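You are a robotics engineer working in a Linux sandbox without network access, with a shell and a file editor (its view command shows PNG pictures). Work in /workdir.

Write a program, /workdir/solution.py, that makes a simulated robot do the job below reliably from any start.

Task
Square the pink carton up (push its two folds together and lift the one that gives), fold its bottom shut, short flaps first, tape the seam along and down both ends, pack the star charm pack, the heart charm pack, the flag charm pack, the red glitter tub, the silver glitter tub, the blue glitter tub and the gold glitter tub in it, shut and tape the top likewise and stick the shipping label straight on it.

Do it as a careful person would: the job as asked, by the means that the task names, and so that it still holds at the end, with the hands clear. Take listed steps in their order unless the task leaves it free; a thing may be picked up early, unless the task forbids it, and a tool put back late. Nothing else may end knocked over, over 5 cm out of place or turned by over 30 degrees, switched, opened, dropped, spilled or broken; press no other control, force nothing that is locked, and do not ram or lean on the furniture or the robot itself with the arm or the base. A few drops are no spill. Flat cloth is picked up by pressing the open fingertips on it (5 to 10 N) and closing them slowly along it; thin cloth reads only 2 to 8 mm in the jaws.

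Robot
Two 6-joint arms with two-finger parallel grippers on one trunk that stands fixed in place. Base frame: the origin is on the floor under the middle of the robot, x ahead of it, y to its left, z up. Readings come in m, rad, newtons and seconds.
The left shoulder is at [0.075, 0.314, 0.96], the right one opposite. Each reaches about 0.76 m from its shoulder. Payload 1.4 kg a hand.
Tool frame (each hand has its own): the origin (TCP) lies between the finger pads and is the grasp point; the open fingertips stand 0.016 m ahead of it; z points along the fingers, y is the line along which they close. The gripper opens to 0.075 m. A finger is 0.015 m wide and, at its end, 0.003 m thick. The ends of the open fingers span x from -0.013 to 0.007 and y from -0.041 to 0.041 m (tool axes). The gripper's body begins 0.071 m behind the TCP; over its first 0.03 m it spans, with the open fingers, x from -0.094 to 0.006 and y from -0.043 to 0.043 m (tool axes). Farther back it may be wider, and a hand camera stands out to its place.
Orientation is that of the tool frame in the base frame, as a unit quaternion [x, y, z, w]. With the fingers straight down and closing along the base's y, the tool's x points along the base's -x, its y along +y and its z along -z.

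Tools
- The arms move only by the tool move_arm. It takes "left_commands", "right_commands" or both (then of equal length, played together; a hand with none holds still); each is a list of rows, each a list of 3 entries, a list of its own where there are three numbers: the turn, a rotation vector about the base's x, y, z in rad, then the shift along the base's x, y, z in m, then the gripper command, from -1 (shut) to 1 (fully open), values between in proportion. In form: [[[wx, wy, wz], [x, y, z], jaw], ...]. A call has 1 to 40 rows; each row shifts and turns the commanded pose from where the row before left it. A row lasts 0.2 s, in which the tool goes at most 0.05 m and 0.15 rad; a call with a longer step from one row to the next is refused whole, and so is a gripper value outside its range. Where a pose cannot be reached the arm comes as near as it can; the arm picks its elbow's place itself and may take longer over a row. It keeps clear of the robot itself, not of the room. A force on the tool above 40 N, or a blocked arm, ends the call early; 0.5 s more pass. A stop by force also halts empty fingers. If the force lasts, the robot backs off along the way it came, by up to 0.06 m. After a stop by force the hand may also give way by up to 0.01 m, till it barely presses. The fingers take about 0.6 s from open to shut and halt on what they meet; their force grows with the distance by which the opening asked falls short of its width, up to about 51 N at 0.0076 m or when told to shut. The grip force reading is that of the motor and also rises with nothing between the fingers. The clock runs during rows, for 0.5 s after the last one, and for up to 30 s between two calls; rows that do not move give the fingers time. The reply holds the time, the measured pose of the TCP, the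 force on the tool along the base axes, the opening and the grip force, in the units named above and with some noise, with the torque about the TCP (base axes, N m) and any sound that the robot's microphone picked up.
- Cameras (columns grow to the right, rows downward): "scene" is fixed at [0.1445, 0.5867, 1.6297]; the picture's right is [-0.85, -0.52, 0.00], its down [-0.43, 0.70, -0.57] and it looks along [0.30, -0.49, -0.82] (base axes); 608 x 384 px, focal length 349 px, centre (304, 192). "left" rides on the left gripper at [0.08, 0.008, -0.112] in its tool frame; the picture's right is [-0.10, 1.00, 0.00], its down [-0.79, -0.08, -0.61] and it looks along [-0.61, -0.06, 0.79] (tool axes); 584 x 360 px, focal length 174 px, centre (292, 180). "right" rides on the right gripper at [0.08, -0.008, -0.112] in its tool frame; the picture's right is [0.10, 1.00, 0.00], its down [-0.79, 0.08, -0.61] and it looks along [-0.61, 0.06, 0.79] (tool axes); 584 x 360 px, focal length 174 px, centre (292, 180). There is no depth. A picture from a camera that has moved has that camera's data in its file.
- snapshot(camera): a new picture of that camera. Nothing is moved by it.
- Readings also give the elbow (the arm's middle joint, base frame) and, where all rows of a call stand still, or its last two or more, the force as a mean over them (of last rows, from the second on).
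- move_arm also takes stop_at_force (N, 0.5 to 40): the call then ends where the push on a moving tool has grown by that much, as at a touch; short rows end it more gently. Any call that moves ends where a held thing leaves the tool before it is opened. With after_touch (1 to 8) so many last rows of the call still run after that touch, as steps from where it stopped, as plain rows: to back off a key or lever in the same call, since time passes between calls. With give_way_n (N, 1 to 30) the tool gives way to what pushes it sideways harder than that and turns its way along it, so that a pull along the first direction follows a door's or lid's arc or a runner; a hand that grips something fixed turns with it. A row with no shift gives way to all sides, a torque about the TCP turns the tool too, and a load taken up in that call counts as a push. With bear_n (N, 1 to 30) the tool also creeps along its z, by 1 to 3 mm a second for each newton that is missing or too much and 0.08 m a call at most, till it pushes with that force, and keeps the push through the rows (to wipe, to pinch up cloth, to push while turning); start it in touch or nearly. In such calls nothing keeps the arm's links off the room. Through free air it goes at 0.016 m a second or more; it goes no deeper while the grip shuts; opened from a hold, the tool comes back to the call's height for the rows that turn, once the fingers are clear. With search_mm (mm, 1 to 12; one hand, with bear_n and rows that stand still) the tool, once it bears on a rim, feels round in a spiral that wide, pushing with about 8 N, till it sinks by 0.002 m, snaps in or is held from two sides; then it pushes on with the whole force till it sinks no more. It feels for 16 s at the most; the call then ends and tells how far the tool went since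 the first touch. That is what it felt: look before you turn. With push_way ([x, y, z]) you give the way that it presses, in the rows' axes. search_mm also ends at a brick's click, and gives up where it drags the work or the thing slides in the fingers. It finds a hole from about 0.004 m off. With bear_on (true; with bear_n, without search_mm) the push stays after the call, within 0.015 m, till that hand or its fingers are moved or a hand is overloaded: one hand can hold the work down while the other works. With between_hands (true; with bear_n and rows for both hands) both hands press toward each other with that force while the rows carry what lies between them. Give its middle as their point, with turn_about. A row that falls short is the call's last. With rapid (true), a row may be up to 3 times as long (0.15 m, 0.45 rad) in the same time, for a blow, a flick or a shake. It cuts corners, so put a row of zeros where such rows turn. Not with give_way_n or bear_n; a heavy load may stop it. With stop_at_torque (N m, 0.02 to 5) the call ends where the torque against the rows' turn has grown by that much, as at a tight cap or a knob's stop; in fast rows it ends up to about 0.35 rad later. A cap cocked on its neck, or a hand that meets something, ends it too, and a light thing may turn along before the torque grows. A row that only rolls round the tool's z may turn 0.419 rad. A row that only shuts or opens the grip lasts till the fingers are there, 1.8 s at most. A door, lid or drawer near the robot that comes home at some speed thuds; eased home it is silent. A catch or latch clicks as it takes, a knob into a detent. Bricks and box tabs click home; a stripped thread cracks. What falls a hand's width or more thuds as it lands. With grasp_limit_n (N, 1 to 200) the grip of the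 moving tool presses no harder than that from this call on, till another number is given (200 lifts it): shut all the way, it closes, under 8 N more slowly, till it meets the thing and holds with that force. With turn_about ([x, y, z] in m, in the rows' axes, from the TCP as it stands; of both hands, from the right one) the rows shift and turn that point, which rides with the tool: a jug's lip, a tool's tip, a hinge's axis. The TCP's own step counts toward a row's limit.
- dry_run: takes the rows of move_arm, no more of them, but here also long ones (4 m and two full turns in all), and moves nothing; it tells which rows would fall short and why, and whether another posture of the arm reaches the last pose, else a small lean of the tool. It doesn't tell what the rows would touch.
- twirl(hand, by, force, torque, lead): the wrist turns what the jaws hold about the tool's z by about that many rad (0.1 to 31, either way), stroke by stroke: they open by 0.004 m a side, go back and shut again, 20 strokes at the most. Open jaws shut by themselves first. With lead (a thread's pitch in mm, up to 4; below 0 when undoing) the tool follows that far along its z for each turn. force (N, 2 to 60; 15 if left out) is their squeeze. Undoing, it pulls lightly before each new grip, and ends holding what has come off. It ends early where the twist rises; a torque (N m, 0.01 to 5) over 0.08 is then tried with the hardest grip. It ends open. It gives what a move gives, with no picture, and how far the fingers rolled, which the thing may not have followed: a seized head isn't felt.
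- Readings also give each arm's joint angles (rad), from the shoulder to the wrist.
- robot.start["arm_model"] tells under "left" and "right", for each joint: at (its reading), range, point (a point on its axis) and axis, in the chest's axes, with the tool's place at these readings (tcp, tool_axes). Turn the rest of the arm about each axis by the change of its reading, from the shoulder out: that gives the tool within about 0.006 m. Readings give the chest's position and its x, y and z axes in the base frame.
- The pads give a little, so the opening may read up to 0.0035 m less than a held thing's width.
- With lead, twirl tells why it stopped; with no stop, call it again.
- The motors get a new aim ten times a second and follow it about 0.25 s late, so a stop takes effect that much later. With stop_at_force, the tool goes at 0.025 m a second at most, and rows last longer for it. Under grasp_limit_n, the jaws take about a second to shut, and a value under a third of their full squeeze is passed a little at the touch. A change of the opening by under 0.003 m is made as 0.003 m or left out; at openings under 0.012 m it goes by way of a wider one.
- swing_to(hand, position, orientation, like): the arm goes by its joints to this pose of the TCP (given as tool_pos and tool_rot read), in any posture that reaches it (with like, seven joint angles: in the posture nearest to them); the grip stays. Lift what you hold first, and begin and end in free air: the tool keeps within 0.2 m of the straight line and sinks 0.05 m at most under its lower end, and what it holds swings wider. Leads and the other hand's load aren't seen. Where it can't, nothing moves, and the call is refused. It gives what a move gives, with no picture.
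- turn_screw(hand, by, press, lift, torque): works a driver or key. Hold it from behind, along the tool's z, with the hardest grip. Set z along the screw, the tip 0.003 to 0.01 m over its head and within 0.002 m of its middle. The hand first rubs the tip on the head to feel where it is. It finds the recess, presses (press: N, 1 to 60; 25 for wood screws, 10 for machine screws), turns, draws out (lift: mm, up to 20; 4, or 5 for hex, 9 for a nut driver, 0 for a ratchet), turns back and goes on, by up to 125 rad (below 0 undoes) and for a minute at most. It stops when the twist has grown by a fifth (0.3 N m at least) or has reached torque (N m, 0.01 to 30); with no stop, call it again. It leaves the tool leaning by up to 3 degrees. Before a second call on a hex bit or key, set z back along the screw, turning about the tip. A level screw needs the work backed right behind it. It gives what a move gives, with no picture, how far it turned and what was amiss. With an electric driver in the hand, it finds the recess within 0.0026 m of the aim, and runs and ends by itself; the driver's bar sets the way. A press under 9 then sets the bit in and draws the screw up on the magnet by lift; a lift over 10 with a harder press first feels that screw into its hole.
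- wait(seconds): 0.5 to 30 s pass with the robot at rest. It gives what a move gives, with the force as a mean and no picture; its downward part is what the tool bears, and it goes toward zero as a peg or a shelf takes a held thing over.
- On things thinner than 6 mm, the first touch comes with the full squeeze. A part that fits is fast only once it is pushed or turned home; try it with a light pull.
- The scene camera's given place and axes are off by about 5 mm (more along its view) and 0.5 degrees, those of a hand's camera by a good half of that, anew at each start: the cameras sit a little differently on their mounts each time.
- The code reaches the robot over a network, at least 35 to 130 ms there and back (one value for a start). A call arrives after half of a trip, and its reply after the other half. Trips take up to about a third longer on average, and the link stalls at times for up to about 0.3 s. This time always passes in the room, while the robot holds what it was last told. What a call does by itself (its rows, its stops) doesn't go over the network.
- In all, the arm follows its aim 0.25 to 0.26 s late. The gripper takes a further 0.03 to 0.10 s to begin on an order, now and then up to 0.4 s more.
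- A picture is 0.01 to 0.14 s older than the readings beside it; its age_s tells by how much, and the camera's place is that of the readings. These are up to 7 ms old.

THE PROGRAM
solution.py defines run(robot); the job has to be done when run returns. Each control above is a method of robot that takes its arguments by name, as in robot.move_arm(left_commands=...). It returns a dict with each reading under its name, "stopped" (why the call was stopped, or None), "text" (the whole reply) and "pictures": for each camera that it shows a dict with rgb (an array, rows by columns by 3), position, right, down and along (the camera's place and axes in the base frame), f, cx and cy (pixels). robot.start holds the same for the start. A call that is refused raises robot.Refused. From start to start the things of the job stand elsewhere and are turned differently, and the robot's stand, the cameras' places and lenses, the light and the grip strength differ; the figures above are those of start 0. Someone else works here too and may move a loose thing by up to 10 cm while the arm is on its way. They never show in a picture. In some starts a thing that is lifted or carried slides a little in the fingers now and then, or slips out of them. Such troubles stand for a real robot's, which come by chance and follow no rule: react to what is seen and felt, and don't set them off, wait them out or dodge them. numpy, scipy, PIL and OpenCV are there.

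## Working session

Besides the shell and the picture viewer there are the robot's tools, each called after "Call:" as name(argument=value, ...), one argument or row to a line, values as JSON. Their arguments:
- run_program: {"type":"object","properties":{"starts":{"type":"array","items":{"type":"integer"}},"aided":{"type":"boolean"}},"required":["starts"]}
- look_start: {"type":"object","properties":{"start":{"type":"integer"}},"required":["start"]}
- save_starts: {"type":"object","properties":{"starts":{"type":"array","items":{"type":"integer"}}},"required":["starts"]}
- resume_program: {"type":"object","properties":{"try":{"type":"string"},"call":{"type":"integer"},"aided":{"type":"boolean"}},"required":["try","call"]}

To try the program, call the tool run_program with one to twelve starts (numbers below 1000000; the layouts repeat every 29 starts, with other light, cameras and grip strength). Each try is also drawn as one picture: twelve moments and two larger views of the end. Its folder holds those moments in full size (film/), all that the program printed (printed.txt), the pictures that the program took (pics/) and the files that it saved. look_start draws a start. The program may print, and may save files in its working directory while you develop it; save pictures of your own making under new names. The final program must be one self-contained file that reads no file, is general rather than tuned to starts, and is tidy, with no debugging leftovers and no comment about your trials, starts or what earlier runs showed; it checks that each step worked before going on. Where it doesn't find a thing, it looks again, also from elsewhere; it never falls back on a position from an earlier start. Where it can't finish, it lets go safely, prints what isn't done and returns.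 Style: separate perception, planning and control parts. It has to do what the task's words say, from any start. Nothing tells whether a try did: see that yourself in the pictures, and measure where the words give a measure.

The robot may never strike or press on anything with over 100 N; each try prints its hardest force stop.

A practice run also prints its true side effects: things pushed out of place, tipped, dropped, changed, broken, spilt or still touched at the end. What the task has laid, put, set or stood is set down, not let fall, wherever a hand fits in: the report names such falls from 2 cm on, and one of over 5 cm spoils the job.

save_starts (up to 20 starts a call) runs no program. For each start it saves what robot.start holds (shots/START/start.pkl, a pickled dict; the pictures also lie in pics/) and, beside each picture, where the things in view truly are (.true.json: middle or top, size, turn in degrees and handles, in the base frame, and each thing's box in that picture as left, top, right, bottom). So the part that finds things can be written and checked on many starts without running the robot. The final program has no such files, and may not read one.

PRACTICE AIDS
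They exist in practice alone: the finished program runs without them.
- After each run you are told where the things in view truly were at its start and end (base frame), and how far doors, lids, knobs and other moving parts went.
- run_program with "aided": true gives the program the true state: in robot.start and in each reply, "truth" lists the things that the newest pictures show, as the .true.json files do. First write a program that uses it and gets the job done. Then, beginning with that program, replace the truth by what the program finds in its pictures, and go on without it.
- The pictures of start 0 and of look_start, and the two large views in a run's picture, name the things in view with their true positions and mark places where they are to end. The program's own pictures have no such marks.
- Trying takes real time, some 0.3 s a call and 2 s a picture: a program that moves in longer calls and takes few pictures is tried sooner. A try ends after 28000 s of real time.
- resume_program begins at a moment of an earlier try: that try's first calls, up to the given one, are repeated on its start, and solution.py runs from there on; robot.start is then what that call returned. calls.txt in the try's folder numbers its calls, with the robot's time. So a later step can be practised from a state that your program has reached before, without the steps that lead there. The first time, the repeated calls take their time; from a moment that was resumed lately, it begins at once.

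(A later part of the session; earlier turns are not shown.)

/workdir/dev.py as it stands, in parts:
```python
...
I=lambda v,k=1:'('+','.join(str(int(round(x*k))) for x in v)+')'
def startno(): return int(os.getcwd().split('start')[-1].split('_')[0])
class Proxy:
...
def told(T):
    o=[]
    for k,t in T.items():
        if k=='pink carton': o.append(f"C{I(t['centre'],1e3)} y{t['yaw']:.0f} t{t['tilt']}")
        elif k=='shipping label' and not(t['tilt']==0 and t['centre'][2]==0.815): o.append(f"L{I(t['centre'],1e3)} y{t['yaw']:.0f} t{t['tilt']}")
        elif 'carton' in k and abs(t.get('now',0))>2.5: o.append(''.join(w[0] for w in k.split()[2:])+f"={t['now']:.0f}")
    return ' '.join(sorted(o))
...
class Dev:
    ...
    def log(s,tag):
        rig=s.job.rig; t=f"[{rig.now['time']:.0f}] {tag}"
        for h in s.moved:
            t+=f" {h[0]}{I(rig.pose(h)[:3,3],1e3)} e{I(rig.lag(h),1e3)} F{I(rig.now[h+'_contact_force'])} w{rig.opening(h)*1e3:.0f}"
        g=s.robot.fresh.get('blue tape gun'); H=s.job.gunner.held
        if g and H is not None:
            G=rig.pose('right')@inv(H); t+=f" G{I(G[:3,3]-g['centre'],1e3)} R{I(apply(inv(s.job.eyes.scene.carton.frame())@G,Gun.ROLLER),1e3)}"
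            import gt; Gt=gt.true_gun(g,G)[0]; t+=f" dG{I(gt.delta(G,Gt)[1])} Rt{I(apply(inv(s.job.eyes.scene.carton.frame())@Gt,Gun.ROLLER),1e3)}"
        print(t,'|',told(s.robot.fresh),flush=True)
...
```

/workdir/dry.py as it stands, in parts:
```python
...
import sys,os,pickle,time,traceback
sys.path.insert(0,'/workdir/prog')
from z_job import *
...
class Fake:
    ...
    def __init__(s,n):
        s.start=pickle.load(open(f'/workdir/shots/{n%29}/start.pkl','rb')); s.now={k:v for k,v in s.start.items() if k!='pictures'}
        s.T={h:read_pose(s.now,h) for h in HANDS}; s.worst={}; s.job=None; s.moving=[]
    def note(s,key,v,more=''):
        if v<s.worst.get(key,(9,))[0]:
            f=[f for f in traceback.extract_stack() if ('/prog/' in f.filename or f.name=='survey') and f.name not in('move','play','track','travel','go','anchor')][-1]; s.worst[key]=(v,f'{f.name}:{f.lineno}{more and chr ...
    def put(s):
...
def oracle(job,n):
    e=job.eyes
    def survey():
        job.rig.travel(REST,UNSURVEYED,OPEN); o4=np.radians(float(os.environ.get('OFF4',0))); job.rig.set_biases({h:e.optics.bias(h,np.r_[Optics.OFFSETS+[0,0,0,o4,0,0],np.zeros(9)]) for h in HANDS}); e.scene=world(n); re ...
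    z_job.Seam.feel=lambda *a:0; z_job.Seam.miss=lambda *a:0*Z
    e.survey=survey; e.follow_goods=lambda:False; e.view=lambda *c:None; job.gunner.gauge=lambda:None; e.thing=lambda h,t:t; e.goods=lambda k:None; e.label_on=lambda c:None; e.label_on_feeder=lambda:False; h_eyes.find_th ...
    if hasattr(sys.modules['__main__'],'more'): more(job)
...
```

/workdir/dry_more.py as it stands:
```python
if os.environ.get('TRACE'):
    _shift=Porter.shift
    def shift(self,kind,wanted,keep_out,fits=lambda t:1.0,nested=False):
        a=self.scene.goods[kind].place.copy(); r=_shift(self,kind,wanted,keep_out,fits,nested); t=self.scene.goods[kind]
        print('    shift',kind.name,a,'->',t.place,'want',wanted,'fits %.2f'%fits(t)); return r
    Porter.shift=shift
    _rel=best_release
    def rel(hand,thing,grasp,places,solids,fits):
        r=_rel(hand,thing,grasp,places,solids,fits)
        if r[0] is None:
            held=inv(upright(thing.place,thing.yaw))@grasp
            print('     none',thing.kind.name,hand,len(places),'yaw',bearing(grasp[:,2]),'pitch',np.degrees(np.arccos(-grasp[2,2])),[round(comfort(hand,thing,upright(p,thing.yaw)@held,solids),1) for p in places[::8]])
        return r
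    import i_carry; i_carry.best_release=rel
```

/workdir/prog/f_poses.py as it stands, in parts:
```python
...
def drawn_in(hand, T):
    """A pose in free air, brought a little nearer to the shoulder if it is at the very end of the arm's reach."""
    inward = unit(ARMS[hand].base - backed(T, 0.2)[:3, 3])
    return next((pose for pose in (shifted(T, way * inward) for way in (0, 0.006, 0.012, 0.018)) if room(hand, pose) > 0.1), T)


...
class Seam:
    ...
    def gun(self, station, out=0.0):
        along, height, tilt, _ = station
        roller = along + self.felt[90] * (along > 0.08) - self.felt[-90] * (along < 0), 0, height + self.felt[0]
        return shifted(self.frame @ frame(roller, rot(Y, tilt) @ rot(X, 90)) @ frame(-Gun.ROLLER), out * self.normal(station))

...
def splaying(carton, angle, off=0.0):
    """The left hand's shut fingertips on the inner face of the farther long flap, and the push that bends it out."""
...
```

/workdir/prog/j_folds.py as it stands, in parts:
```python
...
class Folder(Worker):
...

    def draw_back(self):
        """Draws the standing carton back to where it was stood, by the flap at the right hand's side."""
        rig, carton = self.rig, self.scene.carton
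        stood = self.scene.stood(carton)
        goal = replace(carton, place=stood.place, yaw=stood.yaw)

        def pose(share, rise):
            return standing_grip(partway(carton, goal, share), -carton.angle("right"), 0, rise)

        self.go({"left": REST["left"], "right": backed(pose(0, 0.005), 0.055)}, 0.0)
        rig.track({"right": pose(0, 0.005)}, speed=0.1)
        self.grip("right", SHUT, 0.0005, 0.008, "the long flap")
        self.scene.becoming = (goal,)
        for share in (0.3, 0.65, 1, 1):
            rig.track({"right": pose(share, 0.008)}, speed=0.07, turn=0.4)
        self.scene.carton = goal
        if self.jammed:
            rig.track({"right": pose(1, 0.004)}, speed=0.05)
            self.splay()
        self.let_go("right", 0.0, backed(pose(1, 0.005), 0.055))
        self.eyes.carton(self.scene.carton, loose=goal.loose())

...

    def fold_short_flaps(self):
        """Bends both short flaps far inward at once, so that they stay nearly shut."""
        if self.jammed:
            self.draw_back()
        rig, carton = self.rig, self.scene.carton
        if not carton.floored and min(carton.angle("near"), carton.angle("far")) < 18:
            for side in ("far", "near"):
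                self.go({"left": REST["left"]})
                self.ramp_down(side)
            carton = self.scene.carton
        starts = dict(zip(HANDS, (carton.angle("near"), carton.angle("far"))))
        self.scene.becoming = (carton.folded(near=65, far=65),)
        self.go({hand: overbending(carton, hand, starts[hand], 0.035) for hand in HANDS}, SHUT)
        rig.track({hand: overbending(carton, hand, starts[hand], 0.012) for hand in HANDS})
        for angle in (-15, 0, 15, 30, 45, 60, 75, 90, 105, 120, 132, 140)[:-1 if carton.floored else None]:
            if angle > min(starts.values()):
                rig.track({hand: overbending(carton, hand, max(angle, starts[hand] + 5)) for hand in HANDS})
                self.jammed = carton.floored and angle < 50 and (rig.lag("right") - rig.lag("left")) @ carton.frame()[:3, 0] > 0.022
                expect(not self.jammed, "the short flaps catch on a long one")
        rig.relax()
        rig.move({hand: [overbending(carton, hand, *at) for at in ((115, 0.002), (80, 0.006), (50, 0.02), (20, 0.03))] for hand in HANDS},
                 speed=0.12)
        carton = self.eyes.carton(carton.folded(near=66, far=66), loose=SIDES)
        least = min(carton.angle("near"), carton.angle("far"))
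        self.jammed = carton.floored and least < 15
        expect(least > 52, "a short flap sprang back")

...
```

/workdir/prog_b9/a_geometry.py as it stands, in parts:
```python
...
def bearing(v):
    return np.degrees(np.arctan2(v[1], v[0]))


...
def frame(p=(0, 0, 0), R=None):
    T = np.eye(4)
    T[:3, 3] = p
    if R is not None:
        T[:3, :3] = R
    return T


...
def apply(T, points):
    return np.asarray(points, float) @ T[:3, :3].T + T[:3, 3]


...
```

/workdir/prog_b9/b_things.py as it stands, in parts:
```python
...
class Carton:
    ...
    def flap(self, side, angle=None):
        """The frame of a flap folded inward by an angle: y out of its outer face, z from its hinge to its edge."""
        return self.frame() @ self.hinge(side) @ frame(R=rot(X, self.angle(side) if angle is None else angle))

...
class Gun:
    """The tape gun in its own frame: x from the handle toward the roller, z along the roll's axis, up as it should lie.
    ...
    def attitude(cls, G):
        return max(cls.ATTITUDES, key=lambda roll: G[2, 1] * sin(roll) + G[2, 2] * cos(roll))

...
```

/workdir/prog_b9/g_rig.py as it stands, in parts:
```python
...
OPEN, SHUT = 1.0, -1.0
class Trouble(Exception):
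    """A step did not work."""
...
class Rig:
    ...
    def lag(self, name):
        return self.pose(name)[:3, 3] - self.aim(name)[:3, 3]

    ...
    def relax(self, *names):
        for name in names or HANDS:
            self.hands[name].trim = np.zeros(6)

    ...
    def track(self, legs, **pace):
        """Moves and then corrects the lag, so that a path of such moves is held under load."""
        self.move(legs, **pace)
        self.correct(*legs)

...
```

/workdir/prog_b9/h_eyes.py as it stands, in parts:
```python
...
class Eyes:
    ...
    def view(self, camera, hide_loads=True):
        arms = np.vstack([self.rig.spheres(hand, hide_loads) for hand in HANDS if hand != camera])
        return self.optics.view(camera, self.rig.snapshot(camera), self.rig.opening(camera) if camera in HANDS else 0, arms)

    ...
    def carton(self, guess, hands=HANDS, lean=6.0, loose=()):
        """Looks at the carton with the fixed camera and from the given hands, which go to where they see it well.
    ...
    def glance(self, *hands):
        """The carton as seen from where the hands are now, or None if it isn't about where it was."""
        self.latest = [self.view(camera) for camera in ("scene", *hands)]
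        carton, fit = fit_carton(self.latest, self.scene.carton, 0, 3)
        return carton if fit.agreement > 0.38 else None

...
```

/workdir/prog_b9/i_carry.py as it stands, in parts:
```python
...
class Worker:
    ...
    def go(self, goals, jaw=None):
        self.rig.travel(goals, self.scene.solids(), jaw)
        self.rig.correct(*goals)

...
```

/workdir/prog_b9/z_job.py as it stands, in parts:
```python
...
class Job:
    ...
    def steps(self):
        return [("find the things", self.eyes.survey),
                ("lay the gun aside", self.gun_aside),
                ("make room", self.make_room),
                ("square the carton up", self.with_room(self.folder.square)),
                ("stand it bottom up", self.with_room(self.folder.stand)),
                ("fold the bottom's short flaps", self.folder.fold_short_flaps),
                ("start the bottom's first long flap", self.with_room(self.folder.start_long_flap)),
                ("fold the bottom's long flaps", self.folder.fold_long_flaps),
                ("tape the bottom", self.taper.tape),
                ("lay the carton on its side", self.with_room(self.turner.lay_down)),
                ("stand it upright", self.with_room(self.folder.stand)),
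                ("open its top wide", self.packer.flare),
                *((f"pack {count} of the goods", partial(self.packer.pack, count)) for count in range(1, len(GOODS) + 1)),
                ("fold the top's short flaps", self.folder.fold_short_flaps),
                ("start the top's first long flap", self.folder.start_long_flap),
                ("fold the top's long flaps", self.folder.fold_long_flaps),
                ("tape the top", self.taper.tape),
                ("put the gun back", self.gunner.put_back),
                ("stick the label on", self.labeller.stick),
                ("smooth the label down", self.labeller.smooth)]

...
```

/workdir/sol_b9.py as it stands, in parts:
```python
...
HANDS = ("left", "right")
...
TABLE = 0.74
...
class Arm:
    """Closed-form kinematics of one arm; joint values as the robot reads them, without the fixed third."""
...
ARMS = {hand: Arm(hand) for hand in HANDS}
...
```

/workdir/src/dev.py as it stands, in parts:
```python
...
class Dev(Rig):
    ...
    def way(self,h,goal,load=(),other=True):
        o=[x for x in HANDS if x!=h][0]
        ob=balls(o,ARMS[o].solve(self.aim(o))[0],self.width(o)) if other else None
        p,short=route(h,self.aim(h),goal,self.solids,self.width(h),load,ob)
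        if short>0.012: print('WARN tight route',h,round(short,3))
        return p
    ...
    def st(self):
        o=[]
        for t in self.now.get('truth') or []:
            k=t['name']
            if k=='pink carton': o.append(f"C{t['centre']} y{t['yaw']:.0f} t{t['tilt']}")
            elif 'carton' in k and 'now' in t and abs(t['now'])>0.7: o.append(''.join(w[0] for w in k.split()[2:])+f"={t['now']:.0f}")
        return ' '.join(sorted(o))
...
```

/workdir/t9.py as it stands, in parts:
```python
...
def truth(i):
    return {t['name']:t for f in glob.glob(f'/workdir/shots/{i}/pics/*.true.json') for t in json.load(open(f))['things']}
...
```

```bash
cd /workdir && cat > probe78.py <<'E'
import sys,os
sys.path.insert(0,'/workdir')
from dev import *
# start: (force a jam, which taping, which carry, share of that carry at which the jaws are opened)
PLAN={172:(1,1,'ready',0.5),174:(0,0,'erect',0.9),176:(1,1,'stow',0.5),179:(0,0,'ready',0.35),181:(1,1,'erect',0.5),
      183:(0,0,'ready',0.75),185:(1,1,'ready',0.9),187:(1,0,'stow',0.3),195:(1,9,'',0),199:(0,0,'stow',0.7)}
def bend_in(self):
    rig,scene=self.rig,self.scene
    R=splaying(scene.carton,0)[0][:3,:3]
    def pose(c,angle,up=0):
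        edge=apply(c.flap('left',angle),(0,0,0.075))-0.06*c.frame()[:3,0]
        return frame(edge-0.007*R[:,0]+0.004*R[:,2]+up*Z,R)
    self.go({'left':drawn_in('left',pose(scene.carton,0,0.035))},SHUT)
    c=self.eyes.glance('left') or scene.carton
    rig.track({'left':pose(c,0,0.012)},speed=0.1)
    for a in (6,12,18,18): rig.track({'left':(pose(c,a),2*R[:,0])},speed=0.05)
    self.eyes.view('scene'); print('  bent',told(rig.robot.fresh))
    rig.relax('left'); rig.move({'left':[pose(c,5,0.01),pose(c,5,0.035)]},speed=0.1)
    self.jammed=False
def run(robot,n=None,hook=None):
    jam,which,carry,share=PLAN[n or startno()]
    P=Proxy(robot); job=Job(P); rig=job.rig; st={'taping':-1,'done':False}
    if hook: hook(job)
    def say(tag): print(f"[{rig.now['time']:.0f} c{P.n}] {tag}",told(P.fresh),flush=True); P.fresh={}
    move=rig.move
    def moved(legs,**k):
        names=[f.name for f in traceback.extract_stack()]
        if not st['done'] and st['taping']==which and names[-2]=='travel' and job.gunner.held is not None and names[-4] in('prepare','stow'):
            st['k']=st.get('k',0)+1
            if carry==('stow' if names[-4]=='stow' else 'erect' if st['k']==1 else 'ready'):
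                st['done']=True; way=legs['right']; move({'right':way[:max(1,round(share*len(way)))]})
                G=job.taper.gun(); say(f"DROP com {I(apply(G,Gun.BALANCE),1e3)} low {(apply(G,Gun.HULL)[:,2].min()-TABLE)*1e3:.0f}")
                move({'right':0.3},hold=2); move({'right':SHUT},hold=2); raise Trouble('forced drop')
        try: move(legs,**k)
        finally:
            if 'fold_short_flaps' in names and names[-2]=='track' and job.eyes.scene.carton.floored and 'draw_back' not in names:
                print('   lag %.0f'%((rig.lag('right')-rig.lag('left'))@job.eyes.scene.carton.frame()[:3,0]*1e3),end='')
    rig.move=moved
    splay=job.folder.splay
    def splayed():
        splay(); job.eyes.view('scene'); say('splayed')
    job.folder.splay=splayed
    lost=job.eyes.lost_gun
    def lost_gun():
        G=lost(); g=P.truth.get('blue tape gun',{}); say(f"gun {I(G[:3,3],1e3)} y{bearing(G[:,0]):.0f} att {Gun.attitude(G)} true {g.get('centre')} {g.get('yaw')} t{g.get('tilt')}"); return G
    job.eyes.lost_gun=lost_gun
    steps=job.steps()[:-2]
    def force():
        job.folder.splay=partial(bend_in,job.folder); job.folder.jammed=True
        try: job.folder.draw_back()
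        finally: job.folder.splay=splayed; job.folder.jammed=False
    if jam: steps.insert([w for w,_ in steps].index("fold the top's short flaps"),('force a jam',force))
    job.steps=lambda:steps
    persist=job.persist
    def persisted(words,step):
        if words.startswith('tape the'): st['taping']+=1; st['k']=0
        persist(words,step)
        if 'top' in words or 'jam' in words or 'tape' in words or 'upright' in words or 'gun back' in words: say(words)
    job.persist=persisted
    def init(e,why):
        Exception.__init__(e,why); print(f'\n## call {P.n} t={rig.now["time"]:.0f}',[f'{f.name}:{f.lineno}' for f in traceback.extract_stack() if '/prog/' in f.filename][2:7],flush=True)
    Trouble.__init__=init
    job.run()
    print('\n\n\n\n\n\n\n\nend')
E
cat > t89.py <<'E'
from dry import *
import probe78
for n,w in ((176,2),(181,7)):
    for h in HANDS: ARMS[h].base=Arm(h).base
    r=Fake(w)
    def hook(job):
        r.job=job; oracle(job,w); job.eyes.carton_anew=lambda h:None; job.gunner.retrieve=lambda k:None
    probe78.run(r,n,hook)
E
OMP_NUM_THREADS=1 timeout 200 python3 t89.py 2>&1 | grep -v '^$' | grep -v "heard" | cut -c1-200 | tail -60
```

```text
      ! {'arm_model': {'left': {'at': [-0.45797, 0.4386, 0.0, 1.39277, 1.30132, 1.5797, -0.44698], 'range': [[-2.58309, 3.01942], [-1.53589, 2.05949], [0.0, 0.0], [0.03491, 3.054
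      ! {'arm_model': {'left': {'at': [-0.45797, 0.4386, 0.0, 1.39277, 1.30132, 1.5797, -0.44698], 'range': [[-2.58309, 3.01942], [-1.53589, 2.05949], [0.0, 0.0], [0.03491, 3.054
      ! {'arm_model': {'left': {'at': [-0.45797, 0.4386, 0.0, 1.39277, 1.30132, 1.5797, -0.44698], 'range': [[-2.58309, 3.01942], [-1.53589, 2.05949], [0.0, 0.0], [0.03491, 3.054
      ! {'arm_model': {'left': {'at': [-0.45797, 0.4386, 0.0, 1.39277, 1.30132, 1.5797, -0.44698], 'range': [[-2.58309, 3.01942], [-1.53589, 2.05949], [0.0, 0.0], [0.03491, 3.054
      ! {'arm_model': {'left': {'at': [-0.45797, 0.4386, 0.0, 1.39277, 1.30132, 1.5797, -0.44698], 'range': [[-2.58309, 3.01942], [-1.53589, 2.05949], [0.0, 0.0], [0.03491, 3.054
      ! {'arm_model': {'left': {'at': [-0.45797, 0.4386, 0.0, 1.39277, 1.30132, 1.5797, -0.44698], 'range': [[-2.58309, 3.01942], [-1.53589, 2.05949], [0.0, 0.0], [0.03491, 3.054
      ! {'arm_model': {'left': {'at': [-0.45797, 0.4386, 0.0, 1.39277, 1.30132, 1.5797, -0.44698], 'range': [[-2.58309, 3.01942], [-1.53589, 2.05949], [0.0, 0.0], [0.03491, 3.054
      ! {'arm_model': {'left': {'at': [-0.45797, 0.4386, 0.0, 1.39277, 1.30132, 1.5797, -0.44698], 'range': [[-2.58309, 3.01942], [-1.53589, 2.05949], [0.0, 0.0], [0.03491, 3.054
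      ! {'arm_model': {'left': {'at': [-0.45797, 0.4386, 0.0, 1.39277, 1.30132, 1.5797, -0.44698], 'range': [[-2.58309, 3.01942], [-1.53589, 2.05949], [0.0, 0.0], [0.03491, 3.054
      ! {'arm_model': {'left': {'at': [-0.45797, 0.4386, 0.0, 1.39277, 1.30132, 1.5797, -0.44698], 'range': [[-2.58309, 3.01942], [-1.53589, 2.05949], [0.0, 0.0], [0.03491, 3.054
      ! {'arm_model': {'left': {'at': [-0.45797, 0.4386, 0.0, 1.39277, 1.30132, 1.5797, -0.44698], 'range': [[-2.58309, 3.01942], [-1.53589, 2.05949], [0.0, 0.0], [0.03491, 3.054
      ! {'arm_model': {'left': {'at': [-0.45797, 0.4386, 0.0, 1.39277, 1.30132, 1.5797, -0.44698], 'range': [[-2.58309, 3.01942], [-1.53589, 2.05949], [0.0, 0.0], [0.03491, 3.054
      ! {'arm_model': {'left': {'at': [-0.45797, 0.4386, 0.0, 1.39277, 1.30132, 1.5797, -0.44698], 'range': [[-2.58309, 3.01942], [-1.53589, 2.05949], [0.0, 0.0], [0.03491, 3.054
      ! {'arm_model': {'left': {'at': [-0.45797, 0.4386, 0.0, 1.39277, 1.30132, 1.5797, -0.44698], 'range': [[-2.58309, 3.01942], [-1.53589, 2.05949], [0.0, 0.0], [0.03491, 3.054
      ! {'arm_model': {'left': {'at': [-0.45797, 0.4386, 0.0, 1.39277, 1.30132, 1.5797, -0.44698], 'range': [[-2.58309, 3.01942], [-1.53589, 2.05949], [0.0, 0.0], [0.03491, 3.054
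      ! {'arm_model': {'left': {'at': [-0.45797, 0.4386, 0.0, 1.39277, 1.30132, 1.5797, -0.44698], 'range': [[-2.58309, 3.01942], [-1.53589, 2.05949], [0.0, 0.0], [0.03491, 3.054
[778 c502] start the top's first long flap 
      ! {'arm_model': {'left': {'at': [-0.45797, 0.4386, 0.0, 1.39277, 1.30132, 1.5797, -0.44698], 'range': [[-2.58309, 3.01942], [-1.53589, 2.05949], [0.0, 0.0], [0.03491, 3.054
      ! {'arm_model': {'left': {'at': [-0.45797, 0.4386, 0.0, 1.39277, 1.30132, 1.5797, -0.44698], 'range': [[-2.58309, 3.01942], [-1.53589, 2.05949], [0.0, 0.0], [0.03491, 3.054
      ! {'arm_model': {'left': {'at': [-0.45797, 0.4386, 0.0, 1.39277, 1.30132, 1.5797, -0.44698], 'range': [[-2.58309, 3.01942], [-1.53589, 2.05949], [0.0, 0.0], [0.03491, 3.054
      ! {'arm_model': {'left': {'at': [-0.45797, 0.4386, 0.0, 1.39277, 1.30132, 1.5797, -0.44698], 'range': [[-2.58309, 3.01942], [-1.53589, 2.05949], [0.0, 0.0], [0.03491, 3.054
      ! {'arm_model': {'left': {'at': [-0.45797, 0.4386, 0.0, 1.39277, 1.30132, 1.5797, -0.44698], 'range': [[-2.58309, 3.01942], [-1.53589, 2.05949], [0.0, 0.0], [0.03491, 3.054
      ! {'arm_model': {'left': {'at': [-0.45797, 0.4386, 0.0, 1.39277, 1.30132, 1.5797, -0.44698], 'range': [[-2.58309, 3.01942], [-1.53589, 2.05949], [0.0, 0.0], [0.03491, 3.054
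      ! {'arm_model': {'left': {'at': [-0.45797, 0.4386, 0.0, 1.39277, 1.30132, 1.5797, -0.44698], 'range': [[-2.58309, 3.01942], [-1.53589, 2.05949], [0.0, 0.0], [0.03491, 3.054
      ! {'arm_model': {'left': {'at': [-0.45797, 0.4386, 0.0, 1.39277, 1.30132, 1.5797, -0.44698], 'range': [[-2.58309, 3.01942], [-1.53589, 2.05949], [0.0, 0.0], [0.03491, 3.054
      ! {'arm_model': {'left': {'at': [-0.45797, 0.4386, 0.0, 1.39277, 1.30132, 1.5797, -0.44698], 'range': [[-2.58309, 3.01942], [-1.53589, 2.05949], [0.0, 0.0], [0.03491, 3.054
      ! {'arm_model': {'left': {'at': [-0.45797, 0.4386, 0.0, 1.39277, 1.30132, 1.5797, -0.44698], 'range': [[-2.58309, 3.01942], [-1.53589, 2.05949], [0.0, 0.0], [0.03491, 3.054
      ! {'arm_model': {'left': {'at': [-0.45797, 0.4386, 0.0, 1.39277, 1.30132, 1.5797, -0.44698], 'range': [[-2.58309, 3.01942], [-1.53589, 2.05949], [0.0, 0.0], [0.03491, 3.054
      ! {'arm_model': {'left': {'at': [-0.45797, 0.4386, 0.0, 1.39277, 1.30132, 1.5797, -0.44698], 'range': [[-2.58309, 3.01942], [-1.53589, 2.05949], [0.0, 0.0], [0.03491, 3.054
      ! {'arm_model': {'left': {'at': [-0.45797, 0.4386, 0.0, 1.39277, 1.30132, 1.5797, -0.44698], 'range': [[-2.58309, 3.01942], [-1.53589, 2.05949], [0.0, 0.0], [0.03491, 3.054
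      ! {'arm_model': {'left': {'at': [-0.45797, 0.4386, 0.0, 1.39277, 1.30132, 1.5797, -0.44698], 'range': [[-2.58309, 3.01942], [-1.53589, 2.05949], [0.0, 0.0], [0.03491, 3.054
      ! {'arm_model': {'left': {'at': [-0.45797, 0.4386, 0.0, 1.39277, 1.30132, 1.5797, -0.44698], 'range': [[-2.58309, 3.01942], [-1.53589, 2.05949], [0.0, 0.0], [0.03491, 3.054
      ! {'arm_model': {'left': {'at': [-0.45797, 0.4386, 0.0, 1.39277, 1.30132, 1.5797, -0.44698], 'range': [[-2.58309, 3.01942], [-1.53589, 2.05949], [0.0, 0.0], [0.03491, 3.054
      ! {'arm_model': {'left': {'at': [-0.45797, 0.4386, 0.0, 1.39277, 1.30132, 1.5797, -0.44698], 'range': [[-2.58309, 3.01942], [-1.53589, 2.05949], [0.0, 0.0], [0.03491, 3.054
[797 c519] fold the top's long flaps 
      ! {'arm_model': {'left': {'at': [-0.45797, 0.4386, 0.0, 1.39277, 1.30132, 1.5797, -0.44698], 'range': [[-2.58309, 3.01942], [-1.53589, 2.05949], [0.0, 0.0], [0.03491, 3.054
      ! {'arm_model': {'left': {'at': [-0.45797, 0.4386, 0.0, 1.39277, 1.30132, 1.5797, -0.44698], 'range': [[-2.58309, 3.01942], [-1.53589, 2.05949], [0.0, 0.0], [0.03491, 3.054
      ! {'arm_model': {'left': {'at': [-0.45797, 0.4386, 0.0, 1.39277, 1.30132, 1.5797, -0.44698], 'range': [[-2.58309, 3.01942], [-1.53589, 2.05949], [0.0, 0.0], [0.03491, 3.054
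      ! {'arm_model': {'left': {'at': [-0.45797, 0.4386, 0.0, 1.39277, 1.30132, 1.5797, -0.44698], 'range': [[-2.58309, 3.01942], [-1.53589, 2.05949], [0.0, 0.0], [0.03491, 3.054
      ! {'arm_model': {'left': {'at': [-0.45797, 0.4386, 0.0, 1.39277, 1.30132, 1.5797, -0.44698], 'range': [[-2.58309, 3.01942], [-1.53589, 2.05949], [0.0, 0.0], [0.03491, 3.054
      ! {'arm_model': {'left': {'at': [-0.45797, 0.4386, 0.0, 1.39277, 1.30132, 1.5797, -0.44698], 'range': [[-2.58309, 3.01942], [-1.53589, 2.05949], [0.0, 0.0], [0.03491, 3.054
      ! {'arm_model': {'left': {'at': [-0.45797, 0.4386, 0.0, 1.39277, 1.30132, 1.5797, -0.44698], 'range': [[-2.58309, 3.01942], [-1.53589, 2.05949], [0.0, 0.0], [0.03491, 3.054
      ! {'arm_model': {'left': {'at': [-0.45797, 0.4386, 0.0, 1.39277, 1.30132, 1.5797, -0.44698], 'range': [[-2.58309, 3.01942], [-1.53589, 2.05949], [0.0, 0.0], [0.03491, 3.054
[814 c527] DROP com (420,-599,915) low 102 
      ! {'arm_model': {'left': {'at': [-0.45797, 0.4386, 0.0, 1.39277, 1.30132, 1.5797, -0.44698], 'range': [[-2.58309, 3.01942], [-1.53589, 2.05949], [0.0, 0.0], [0.03491, 3.054
      ! {'arm_model': {'left': {'at': [-0.45797, 0.4386, 0.0, 1.39277, 1.30132, 1.5797, -0.44698], 'range': [[-2.58309, 3.01942], [-1.53589, 2.05949], [0.0, 0.0], [0.03491, 3.054
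## call 529 t=817 ['tape:157', 'lay_strip:127', 'prepare:59', 'go:19', 'travel:222']
Trying again to tape the top: forced drop.
      ! {'arm_model': {'left': {'at': [-0.45797, 0.4386, 0.0, 1.39277, 1.30132, 1.5797, -0.44698], 'range': [[-2.58309, 3.01942], [-1.53589, 2.05949], [0.0, 0.0], [0.03491, 3.054
      ! {'arm_model': {'left': {'at': [-0.45797, 0.4386, 0.0, 1.39277, 1.30132, 1.5797, -0.44698], 'range': [[-2.58309, 3.01942], [-1.53589, 2.05949], [0.0, 0.0], [0.03491, 3.054
Trying again to tape the top: matmul: Input operand 0 does not have enough dimensions (has 0, gufunc core with signature (n?,k),(k,m?)->(n?,m?) requires 1).
      ! {'arm_model': {'left': {'at': [-0.45797, 0.4386, 0.0, 1.39277, 1.30132, 1.5797, -0.44698], 'range': [[-2.58309, 3.01942], [-1.53589, 2.05949], [0.0, 0.0], [0.03491, 3.054
      ! {'arm_model': {'left': {'at': [-0.45797, 0.4386, 0.0, 1.39277, 1.30132, 1.5797, -0.44698], 'range': [[-2.58309, 3.01942], [-1.53589, 2.05949], [0.0, 0.0], [0.03491, 3.054
Trying again to tape the top: matmul: Input operand 0 does not have enough dimensions (has 0, gufunc core with signature (n?,k),(k,m?)->(n?,m?) requires 1).
      ! {'arm_model': {'left': {'at': [-0.45797, 0.4386, 0.0, 1.39277, 1.30132, 1.5797, -0.44698], 'range': [[-2.58309, 3.01942], [-1.53589, 2.05949], [0.0, 0.0], [0.03491, 3.054
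      ! {'arm_model': {'left': {'at': [-0.45797, 0.4386, 0.0, 1.39277, 1.30132, 1.5797, -0.44698], 'range': [[-2.58309, 3.01942], [-1.53589, 2.05949], [0.0, 0.0], [0.03491, 3.054
Giving up: matmul: Input operand 0 does not have enough dimensions (has 0, gufunc core with signature (n?,k),(k,m?)->(n?,m?) requires 1). Not done: tape the top; put the gun back.
      ! {'arm_model': {'left': {'at': [-0.45797, 0.4386, 0.0, 1.39277, 1.30132, 1.5797, -0.44698], 'range': [[-2.58309, 3.01942], [-1.53589, 2.05949], [0.0, 0.0], [0.03491, 3.054
      ! {'arm_model': {'left': {'at': [-0.45797, 0.4386, 0.0, 1.39277, 1.30132, 1.5797, -0.44698], 'range': [[-2.58309, 3.01942], [-1.53589, 2.05949], [0.0, 0.0], [0.03491, 3.054
end
```

```bash
cd /workdir && cmp solution.py sol_b9.py && echo same && wc solution.py && ls runs | tail -15 && cat probe78.py | tail -150
```

```text
same
  3379  20408 170143 solution.py
074_start137
075_start137
076_start137
077_start143
077_start147
077_start149
077_start150
077_start153
077_start155
077_start157
077_start160
077_start163
077_start166
077_start168
077_start171
import sys,os
sys.path.insert(0,'/workdir')
from dev import *
# start: (force a jam, which taping, which carry, share of that carry at which the jaws are opened)
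PLAN={172:(1,1,'ready',0.5),174:(0,0,'erect',0.9),176:(1,1,'stow',0.5),179:(0,0,'ready',0.35),181:(1,1,'erect',0.5),
      183:(0,0,'ready',0.75),185:(1,1,'ready',0.9),187:(1,0,'stow',0.3),195:(1,9,'',0),199:(0,0,'stow',0.7)}
def bend_in(self):
    rig,scene=self.rig,self.scene
    R=splaying(scene.carton,0)[0][:3,:3]
    def pose(c,angle,up=0):
        edge=apply(c.flap('left',angle),(0,0,0.075))-0.06*c.frame()[:3,0]
        return frame(edge-0.007*R[:,0]+0.004*R[:,2]+up*Z,R)
    self.go({'left':drawn_in('left',pose(scene.carton,0,0.035))},SHUT)
    c=self.eyes.glance('left') or scene.carton
    rig.track({'left':pose(c,0,0.012)},speed=0.1)
    for a in (6,12,18,18): rig.track({'left':(pose(c,a),2*R[:,0])},speed=0.05)
    self.eyes.view('scene'); print('  bent',told(rig.robot.fresh))
    rig.relax('left'); rig.move({'left':[pose(c,5,0.01),pose(c,5,0.035)]},speed=0.1)
    self.jammed=False
def run(robot,n=None,hook=None):
    jam,which,carry,share=PLAN[n or startno()]
    P=Proxy(robot); job=Job(P); rig=job.rig; st={'taping':-1,'done':False}
    if hook: hook(job)
    def say(tag): print(f"[{rig.now['time']:.0f} c{P.n}] {tag}",told(P.fresh),flush=True); P.fresh={}
    move=rig.move
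    def moved(legs,**k):
        names=[f.name for f in traceback.extract_stack()]
        if not st['done'] and st['taping']==which and names[-2]=='travel' and job.gunner.held is not None and names[-4] in('prepare','stow'):
            st['k']=st.get('k',0)+1
            if carry==('stow' if names[-4]=='stow' else 'erect' if st['k']==1 else 'ready'):
                st['done']=True; way=legs['right']; move({'right':way[:max(1,round(share*len(way)))]})
                G=job.taper.gun(); say(f"DROP com {I(apply(G,Gun.BALANCE),1e3)} low {(apply(G,Gun.HULL)[:,2].min()-TABLE)*1e3:.0f}")
                move({'right':0.3},hold=2); move({'right':SHUT},hold=2); raise Trouble('forced drop')
        try: move(legs,**k)
        finally:
            if 'fold_short_flaps' in names and names[-2]=='track' and job.eyes.scene.carton.floored and 'draw_back' not in names:
                print('   lag %.0f'%((rig.lag('right')-rig.lag('left'))@job.eyes.scene.carton.frame()[:3,0]*1e3),end='')
    rig.move=moved
    splay=job.folder.splay
    def splayed():
        splay(); job.eyes.view('scene'); say('splayed')
    job.folder.splay=splayed
    lost=job.eyes.lost_gun
    def lost_gun():
        G=lost(); g=P.truth.get('blue tape gun',{}); say(f"gun {I(G[:3,3],1e3)} y{bearing(G[:,0]):.0f} att {Gun.attitude(G)} true {g.get('centre')} {g.get('yaw')} t{g.get('tilt')}"); return G
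    job.eyes.lost_gun=lost_gun
    steps=job.steps()[:-2]
    def force():
        job.folder.splay=partial(bend_in,job.folder); job.folder.jammed=True
        try: job.folder.draw_back()
        finally: job.folder.splay=splayed; job.folder.jammed=False
    if jam: steps.insert([w for w,_ in steps].index("fold the top's short flaps"),('force a jam',force))
    job.steps=lambda:steps
    persist=job.persist
    def persisted(words,step):
        if words.startswith('tape the'): st['taping']+=1; st['k']=0
        persist(words,step)
        if 'top' in words or 'jam' in words or 'tape' in words or 'upright' in words or 'gun back' in words: say(words)
    job.persist=persisted
    def init(e,why):
        Exception.__init__(e,why); print(f'\n## call {P.n} t={rig.now["time"]:.0f}',[f'{f.name}:{f.lineno}' for f in traceback.extract_stack() if '/prog/' in f.filename][2:7],flush=True)
    Trouble.__init__=init
    job.run()
    print('\n\n\n\n\n\n\n\nend')
```

```bash
cd /workdir && cp probe78.py solution.py
```

```text
(no output)
```

Call:
run_program(
  starts=[172,174,176,179,181,183,185,187,195,199],
  aided=true,
)

```text
start 172: the program ran to its end; ended at 328 s after 233 calls; force stops 0; side effects: none; picture: runs/079_start172/film.png
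truly, at the start (base frame, m): pink carton middle [0.51, -0.17, 0.742], turned -90.0 degrees; star charm pack middle [0.483, 0.03, 0.753], turned 96.0 degrees; pink carton inside top [0.465, -0.171, 0.818], turned -90.0 degrees; heart charm pack middle [0.469, 0.144, 0.753], turned 110.0 degrees; flag charm pack middle [0.659, 0.079, 0.753], turned 159.0 degrees; red glitter tub middle [0.645, -0.007, 0.758], turned -132.0 degrees; silver glitter tub middle [0.675, 0.244, 0.758], turned 34.0 degrees; blue glitter tub middle [0.447, 0.24, 0.758], turned 79.0 degrees; gold glitter tub middle [0.575, 0.103, 0.758], turned 99.0 degrees; shipping label middle [0.745, 0.026, 0.815], turned -80.0 degrees; pink carton left bottom flap middle [0.425, -0.136, 0.748], turned to 0.0 degrees (shut 90.0, open 0.0); pink carton front bottom flap middle [0.421, -0.171, 0.742], turned to 0.0 degrees (shut 90.0, open 0.0); pink carton left wall middle [0.51, -0.135, 0.748], turned to 2.0 degrees (shut 90.0, open 0.0); pink carton back bottom flap middle [0.422, -0.321, 0.751], turned to 0.0 degrees (shut 90.0, open 0.0); pink carton right bottom flap middle [0.426, -0.356, 0.744], turned to -0.0 degrees (shut 90.0, open 0.0); pink carton back wall middle [0.511, -0.32, 0.751], turned to 178.0 degrees (shut 90.0, open 0.0)
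truly, at the end (base frame, m): pink carton middle [0.542, -0.225, 0.9], turned 145.0 degrees; star charm pack middle [0.546, 0.189, 0.753], turned 153.0 degrees; heart charm pack middle [0.469, 0.144, 0.753], turned 110.0 degrees; flag charm pack middle [0.659, 0.079, 0.753], turned 159.0 degrees; red glitter tub middle [0.645, -0.006, 0.758], turned -132.0 degrees; silver glitter tub middle [0.675, 0.244, 0.758], turned 34.0 degrees; blue glitter tub middle [0.447, 0.24, 0.758], turned 79.0 degrees; gold glitter tub middle [0.575, 0.103, 0.758], turned 99.0 degrees; shipping label middle [0.745, 0.026, 0.815], turned -80.0 degrees; pink carton front bottom flap middle [0.492, -0.297, 0.897], turned to 13.7 degrees (shut 90.0, open 0.0); pink carton right bottom flap middle [0.454, -0.228, 0.828], turned to 87.8 degrees (shut 90.0, open 0.0); pink carton back bottom flap middle [0.491, -0.31, 0.746], turned to -10.3 degrees (shut 90.0, open 0.0); pink carton left bottom flap middle [0.57, -0.325, 0.826], turned to 68.6 degrees (shut 90.0, open 0.0); pink carton right wall middle [0.45, -0.167, 0.823], turned to 92.4 degrees (shut 90.0, open 0.0); ball of twine middle [0.55, 0.3, 0.775], turned 40.0 degrees; pink carton back wall middle [0.542, -0.237, 0.747], turned to 87.6 degrees (shut 90.0, open 0.0)
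truly, parts that move: pink carton left bottom flap turns from 90 (shut) to 0 (open) degrees: 0 at the start, 0 to 130.7 on the way, 68.6 at the end; pink carton front bottom flap turns from 90 (shut) to 0 (open) degrees: 0 at the start, -11.2 to 54.3 on the way, 13.7 at the end; pink carton left wall turns from 90 (shut) to 0 (open) degrees: 2 at the start, 2 to 135 on the way, 92.4 at the end; pink carton back bottom flap turns from 90 (shut) to 0 (open) degrees: 0 at the start, -39.1 to 0 on the way, -10.3 at the end; pink carton right bottom flap turns from 90 (shut) to 0 (open) degrees: -0 at the start, -0 to 134 on the way, 87.8 at the end; pink carton back wall turns from 90 (shut) to 0 (open) degrees: 178 at the start, 45 to 178 on the way, 87.6 at the end; pink carton right wall turns from 90 (shut) to 0 (open) degrees: 2 at the start, 2 to 135 on the way, 92.4 at the end; pink carton left top flap turns from 90 (shut) to 0 (open) degrees: 0 at the start, 0 to 0 on the way, 0 at the end

## call 51 t=93 ['make_room:63', 'make_room:196', 'clear:178', '<genexpr>:178', 'put_by:172']
Trying again to make room: the left hand missed the star charm pack.

## call 204 t=286 ['cleared:55', 'start_long_flap:216', 'carton:64', 'expect:18']
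Trying again to start the bottom's first long flap: the carton is not seen as it should be.

## call 213 t=298 ['recover:79', 'carton_anew:77', 'carton:64', 'expect:18']
Trying again to start the bottom's first long flap: the carton is not seen as it should be.

## call 222 t=310 ['recover:79', 'carton_anew:77', 'carton:64', 'expect:18']
Trying again to start the bottom's first long flap: the carton is not seen as it should be.

## call 231 t=322 ['recover:79', 'carton_anew:77', 'carton:64', 'expect:18']
Giving up: the carton is not seen as it should be. Not done: start the bottom's first long flap; fold the bottom's long flaps; tape the bottom; lay the carton on its side; stand it upright; open its top wide; pack 1 of the goods; pack 2 of the goods; pack 3 of the goods; pack 4 of the goods; pack 5 of the goods; pack 6 of the goods; pack 7 of the goods; force a jam; fold the top's short flaps; start the top's first long flap; fold the top's long flaps; tape the top; put the gun back.








end

start 174: the program ran to its end; ended at 458 s after 340 calls; force stops 0; side effects: none; picture: runs/079_start174/film.png
truly, at the start (base frame, m): star charm pack middle [0.421, 0.162, 0.753], turned 93.0 degrees; pink carton inside top [0.47, -0.086, 0.818], turned -95.0 degrees; heart charm pack middle [0.429, 0.275, 0.753], turned 112.0 degrees; flag charm pack middle [0.509, 0.08, 0.753], turned -77.0 degrees; red glitter tub middle [0.516, 0.288, 0.758], turned 105.0 degrees; silver glitter tub middle [0.386, 0.087, 0.758], turned -147.0 degrees; blue glitter tub middle [0.54, 0.2, 0.758], turned -71.0 degrees; gold glitter tub middle [0.627, 0.279, 0.758], turned 29.0 degrees; shipping label middle [0.621, 0.141, 0.815], turned -70.0 degrees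; pink carton front bottom flap middle [0.426, -0.083, 0.742], turned to 0.0 degrees (shut 90.0, open 0.0); pink carton left bottom flap middle [0.433, -0.048, 0.748], turned to 0.0 degrees (shut 90.0, open 0.0); pink carton back bottom flap middle [0.414, -0.232, 0.751], turned to 0.0 degrees (shut 90.0, open 0.0); pink carton left wall middle [0.518, -0.055, 0.748], turned to 2.0 degrees (shut 90.0, open 0.0); ball of twine middle [0.45, 0.4, 0.775], turned 40.0 degrees; pink carton back wall middle [0.503, -0.239, 0.751], turned to 178.0 degrees (shut 90.0, open 0.0); pink carton left top flap middle [0.602, -0.061, 0.748], turned to 0.0 degrees (shut 90.0, open 0.0)
truly, at the end (base frame, m): pink carton middle [0.513, -0.095, 0.866], turned 141.0 degrees; star charm pack middle [0.381, 0.186, 0.753], turned 94.0 degrees; pink carton inside top [0.465, -0.154, 0.911], turned 141.0 degrees; heart charm pack middle [0.429, 0.275, 0.753], turned 112.0 degrees; flag charm pack middle [0.35, 0.336, 0.753], turned -78.0 degrees; red glitter tub middle [0.516, 0.288, 0.758], turned 105.0 degrees; silver glitter tub middle [0.435, 0.126, 0.758], turned -148.0 degrees; blue glitter tub middle [0.54, 0.2, 0.758], turned -71.0 degrees; gold glitter tub middle [0.627, 0.279, 0.758], turned 29.0 degrees; shipping label middle [0.621, 0.141, 0.815], turned -70.0 degrees; blue tape gun middle [0.452, -0.333, 0.789], turned 175.0 degrees; ball of twine middle [0.45, 0.4, 0.775], turned 40.0 degrees; pink carton back wall middle [0.415, -0.213, 0.866], turned to 90.5 degrees (shut 90.0, open 0.0); pink carton back bottom flap middle [0.432, -0.193, 0.945], turned to 44.2 degrees (shut 90.0, open 0.0); pink carton back top flap middle [0.415, -0.213, 0.778], turned to 1.1 degrees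 (shut 90.0, open 0.0); pink carton left bottom flap middle [0.521, -0.201, 0.915], turned to 87.4 degrees (shut 90.0, open 0.0)
truly, parts that move: pink carton front bottom flap turns from 90 (shut) to 0 (open) degrees: 0 at the start, -10.7 to 90.3 on the way, 51.6 at the end; pink carton left bottom flap turns from 90 (shut) to 0 (open) degrees: 0 at the start, 0 to 133 on the way, 87.4 at the end; pink carton back bottom flap turns from 90 (shut) to 0 (open) degrees: 0 at the start, -38.4 to 90.3 on the way, 44.2 at the end; pink carton left wall turns from 90 (shut) to 0 (open) degrees: 2 at the start, 2 to 135 on the way, 89.5 at the end; pink carton back wall turns from 90 (shut) to 0 (open) degrees: 178 at the start, 45 to 178 on the way, 90.5 at the end; pink carton left top flap turns from 90 (shut) to 0 (open) degrees: 0 at the start, 0 to 5.3 on the way, 0.4 at the end; pink carton back top flap turns from 90 (shut) to 0 (open) degrees: 0 at the start, -1.3 to 1.1 on the way, 1.1 at the end; pink carton front top flap turns from 90 (shut) to 0 (open) degrees: 0 at the start, 0 to 0 on the way, 0 at the end
[336 c254] DROP com (406,-536,928) low 66 

## call 256 t=339 ['tape:157', 'lay_strip:127', 'prepare:59', 'go:19', 'travel:222']
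Trying again to tape the bottom: forced drop.
[364 c276] gun (459,-471,790) y152 att -90 true [0.46, -0.468, 0.789] 152.0 t90 
[394 c298] gun (448,-331,790) y175 att -90 true [0.452, -0.333, 0.789] 175.0 t90 

## call 298 t=394 ['recover:80', 'retrieve:349', 'swing:324', 'expect:18']
Trying again to tape the bottom: the tape gun can't be got at.
[422 c318] gun (457,-330,790) y171 att -90 true [0.452, -0.333, 0.789] 175.0 t90 

## call 318 t=422 ['recover:80', 'retrieve:349', 'swing:324', 'expect:18']
Trying again to tape the bottom: the tape gun can't be got at.
[450 c338] gun (458,-329,790) y170 att -90 true [0.452, -0.333, 0.789] 175.0 t90 

## call 338 t=450 ['recover:80', 'retrieve:349', 'swing:324', 'expect:18']
Giving up: the tape gun can't be got at. Not done: tape the bottom; lay the carton on its side; stand it upright; open its top wide; pack 1 of the goods; pack 2 of the goods; pack 3 of the goods; pack 4 of the goods; pack 5 of the goods; pack 6 of the goods; pack 7 of the goods; fold the top's short flaps; start the top's first long flap; fold the top's long flaps; tape the top; put the gun back.








end

start 176: the program ran to its end; ended at 1157 s after 818 calls; force stops 0; side effects: none; picture: runs/079_start176/film.png
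truly, at the start (base frame, m): pink carton middle [0.425, -0.185, 0.742], turned -90.0 degrees; star charm pack middle [0.278, 0.175, 0.753], turned 107.0 degrees; pink carton inside top [0.38, -0.185, 0.818], turned -90.0 degrees; heart charm pack middle [0.382, 0.172, 0.753], turned -5.0 degrees; flag charm pack middle [0.398, -0.009, 0.753], turned -2.0 degrees; red glitter tub middle [0.486, 0.159, 0.758], turned -143.0 degrees; silver glitter tub middle [0.497, 0.038, 0.758], turned -173.0 degrees; blue glitter tub middle [0.531, -0.043, 0.758], turned 168.0 degrees; gold glitter tub middle [0.308, 0.011, 0.758], turned -171.0 degrees; shipping label middle [0.573, 0.07, 0.815], turned -90.0 degrees; pink carton left bottom flap middle [0.34, -0.15, 0.748], turned to 0.0 degrees (shut 90.0, open 0.0); pink carton front bottom flap middle [0.336, -0.185, 0.742], turned to 0.0 degrees (shut 90.0, open 0.0); pink carton left wall middle [0.425, -0.15, 0.748], turned to 2.0 degrees (shut 90.0, open 0.0); ball of twine middle [0.4, 0.3, 0.775], turned 40.0 degrees; pink carton left top flap middle [0.51, -0.15, 0.748], turned to 0.0 degrees (shut 90.0, open 0.0); pink carton front top flap middle [0.514, -0.185, 0.742], turned to 0.0 degrees (shut 90.0, open 0.0)
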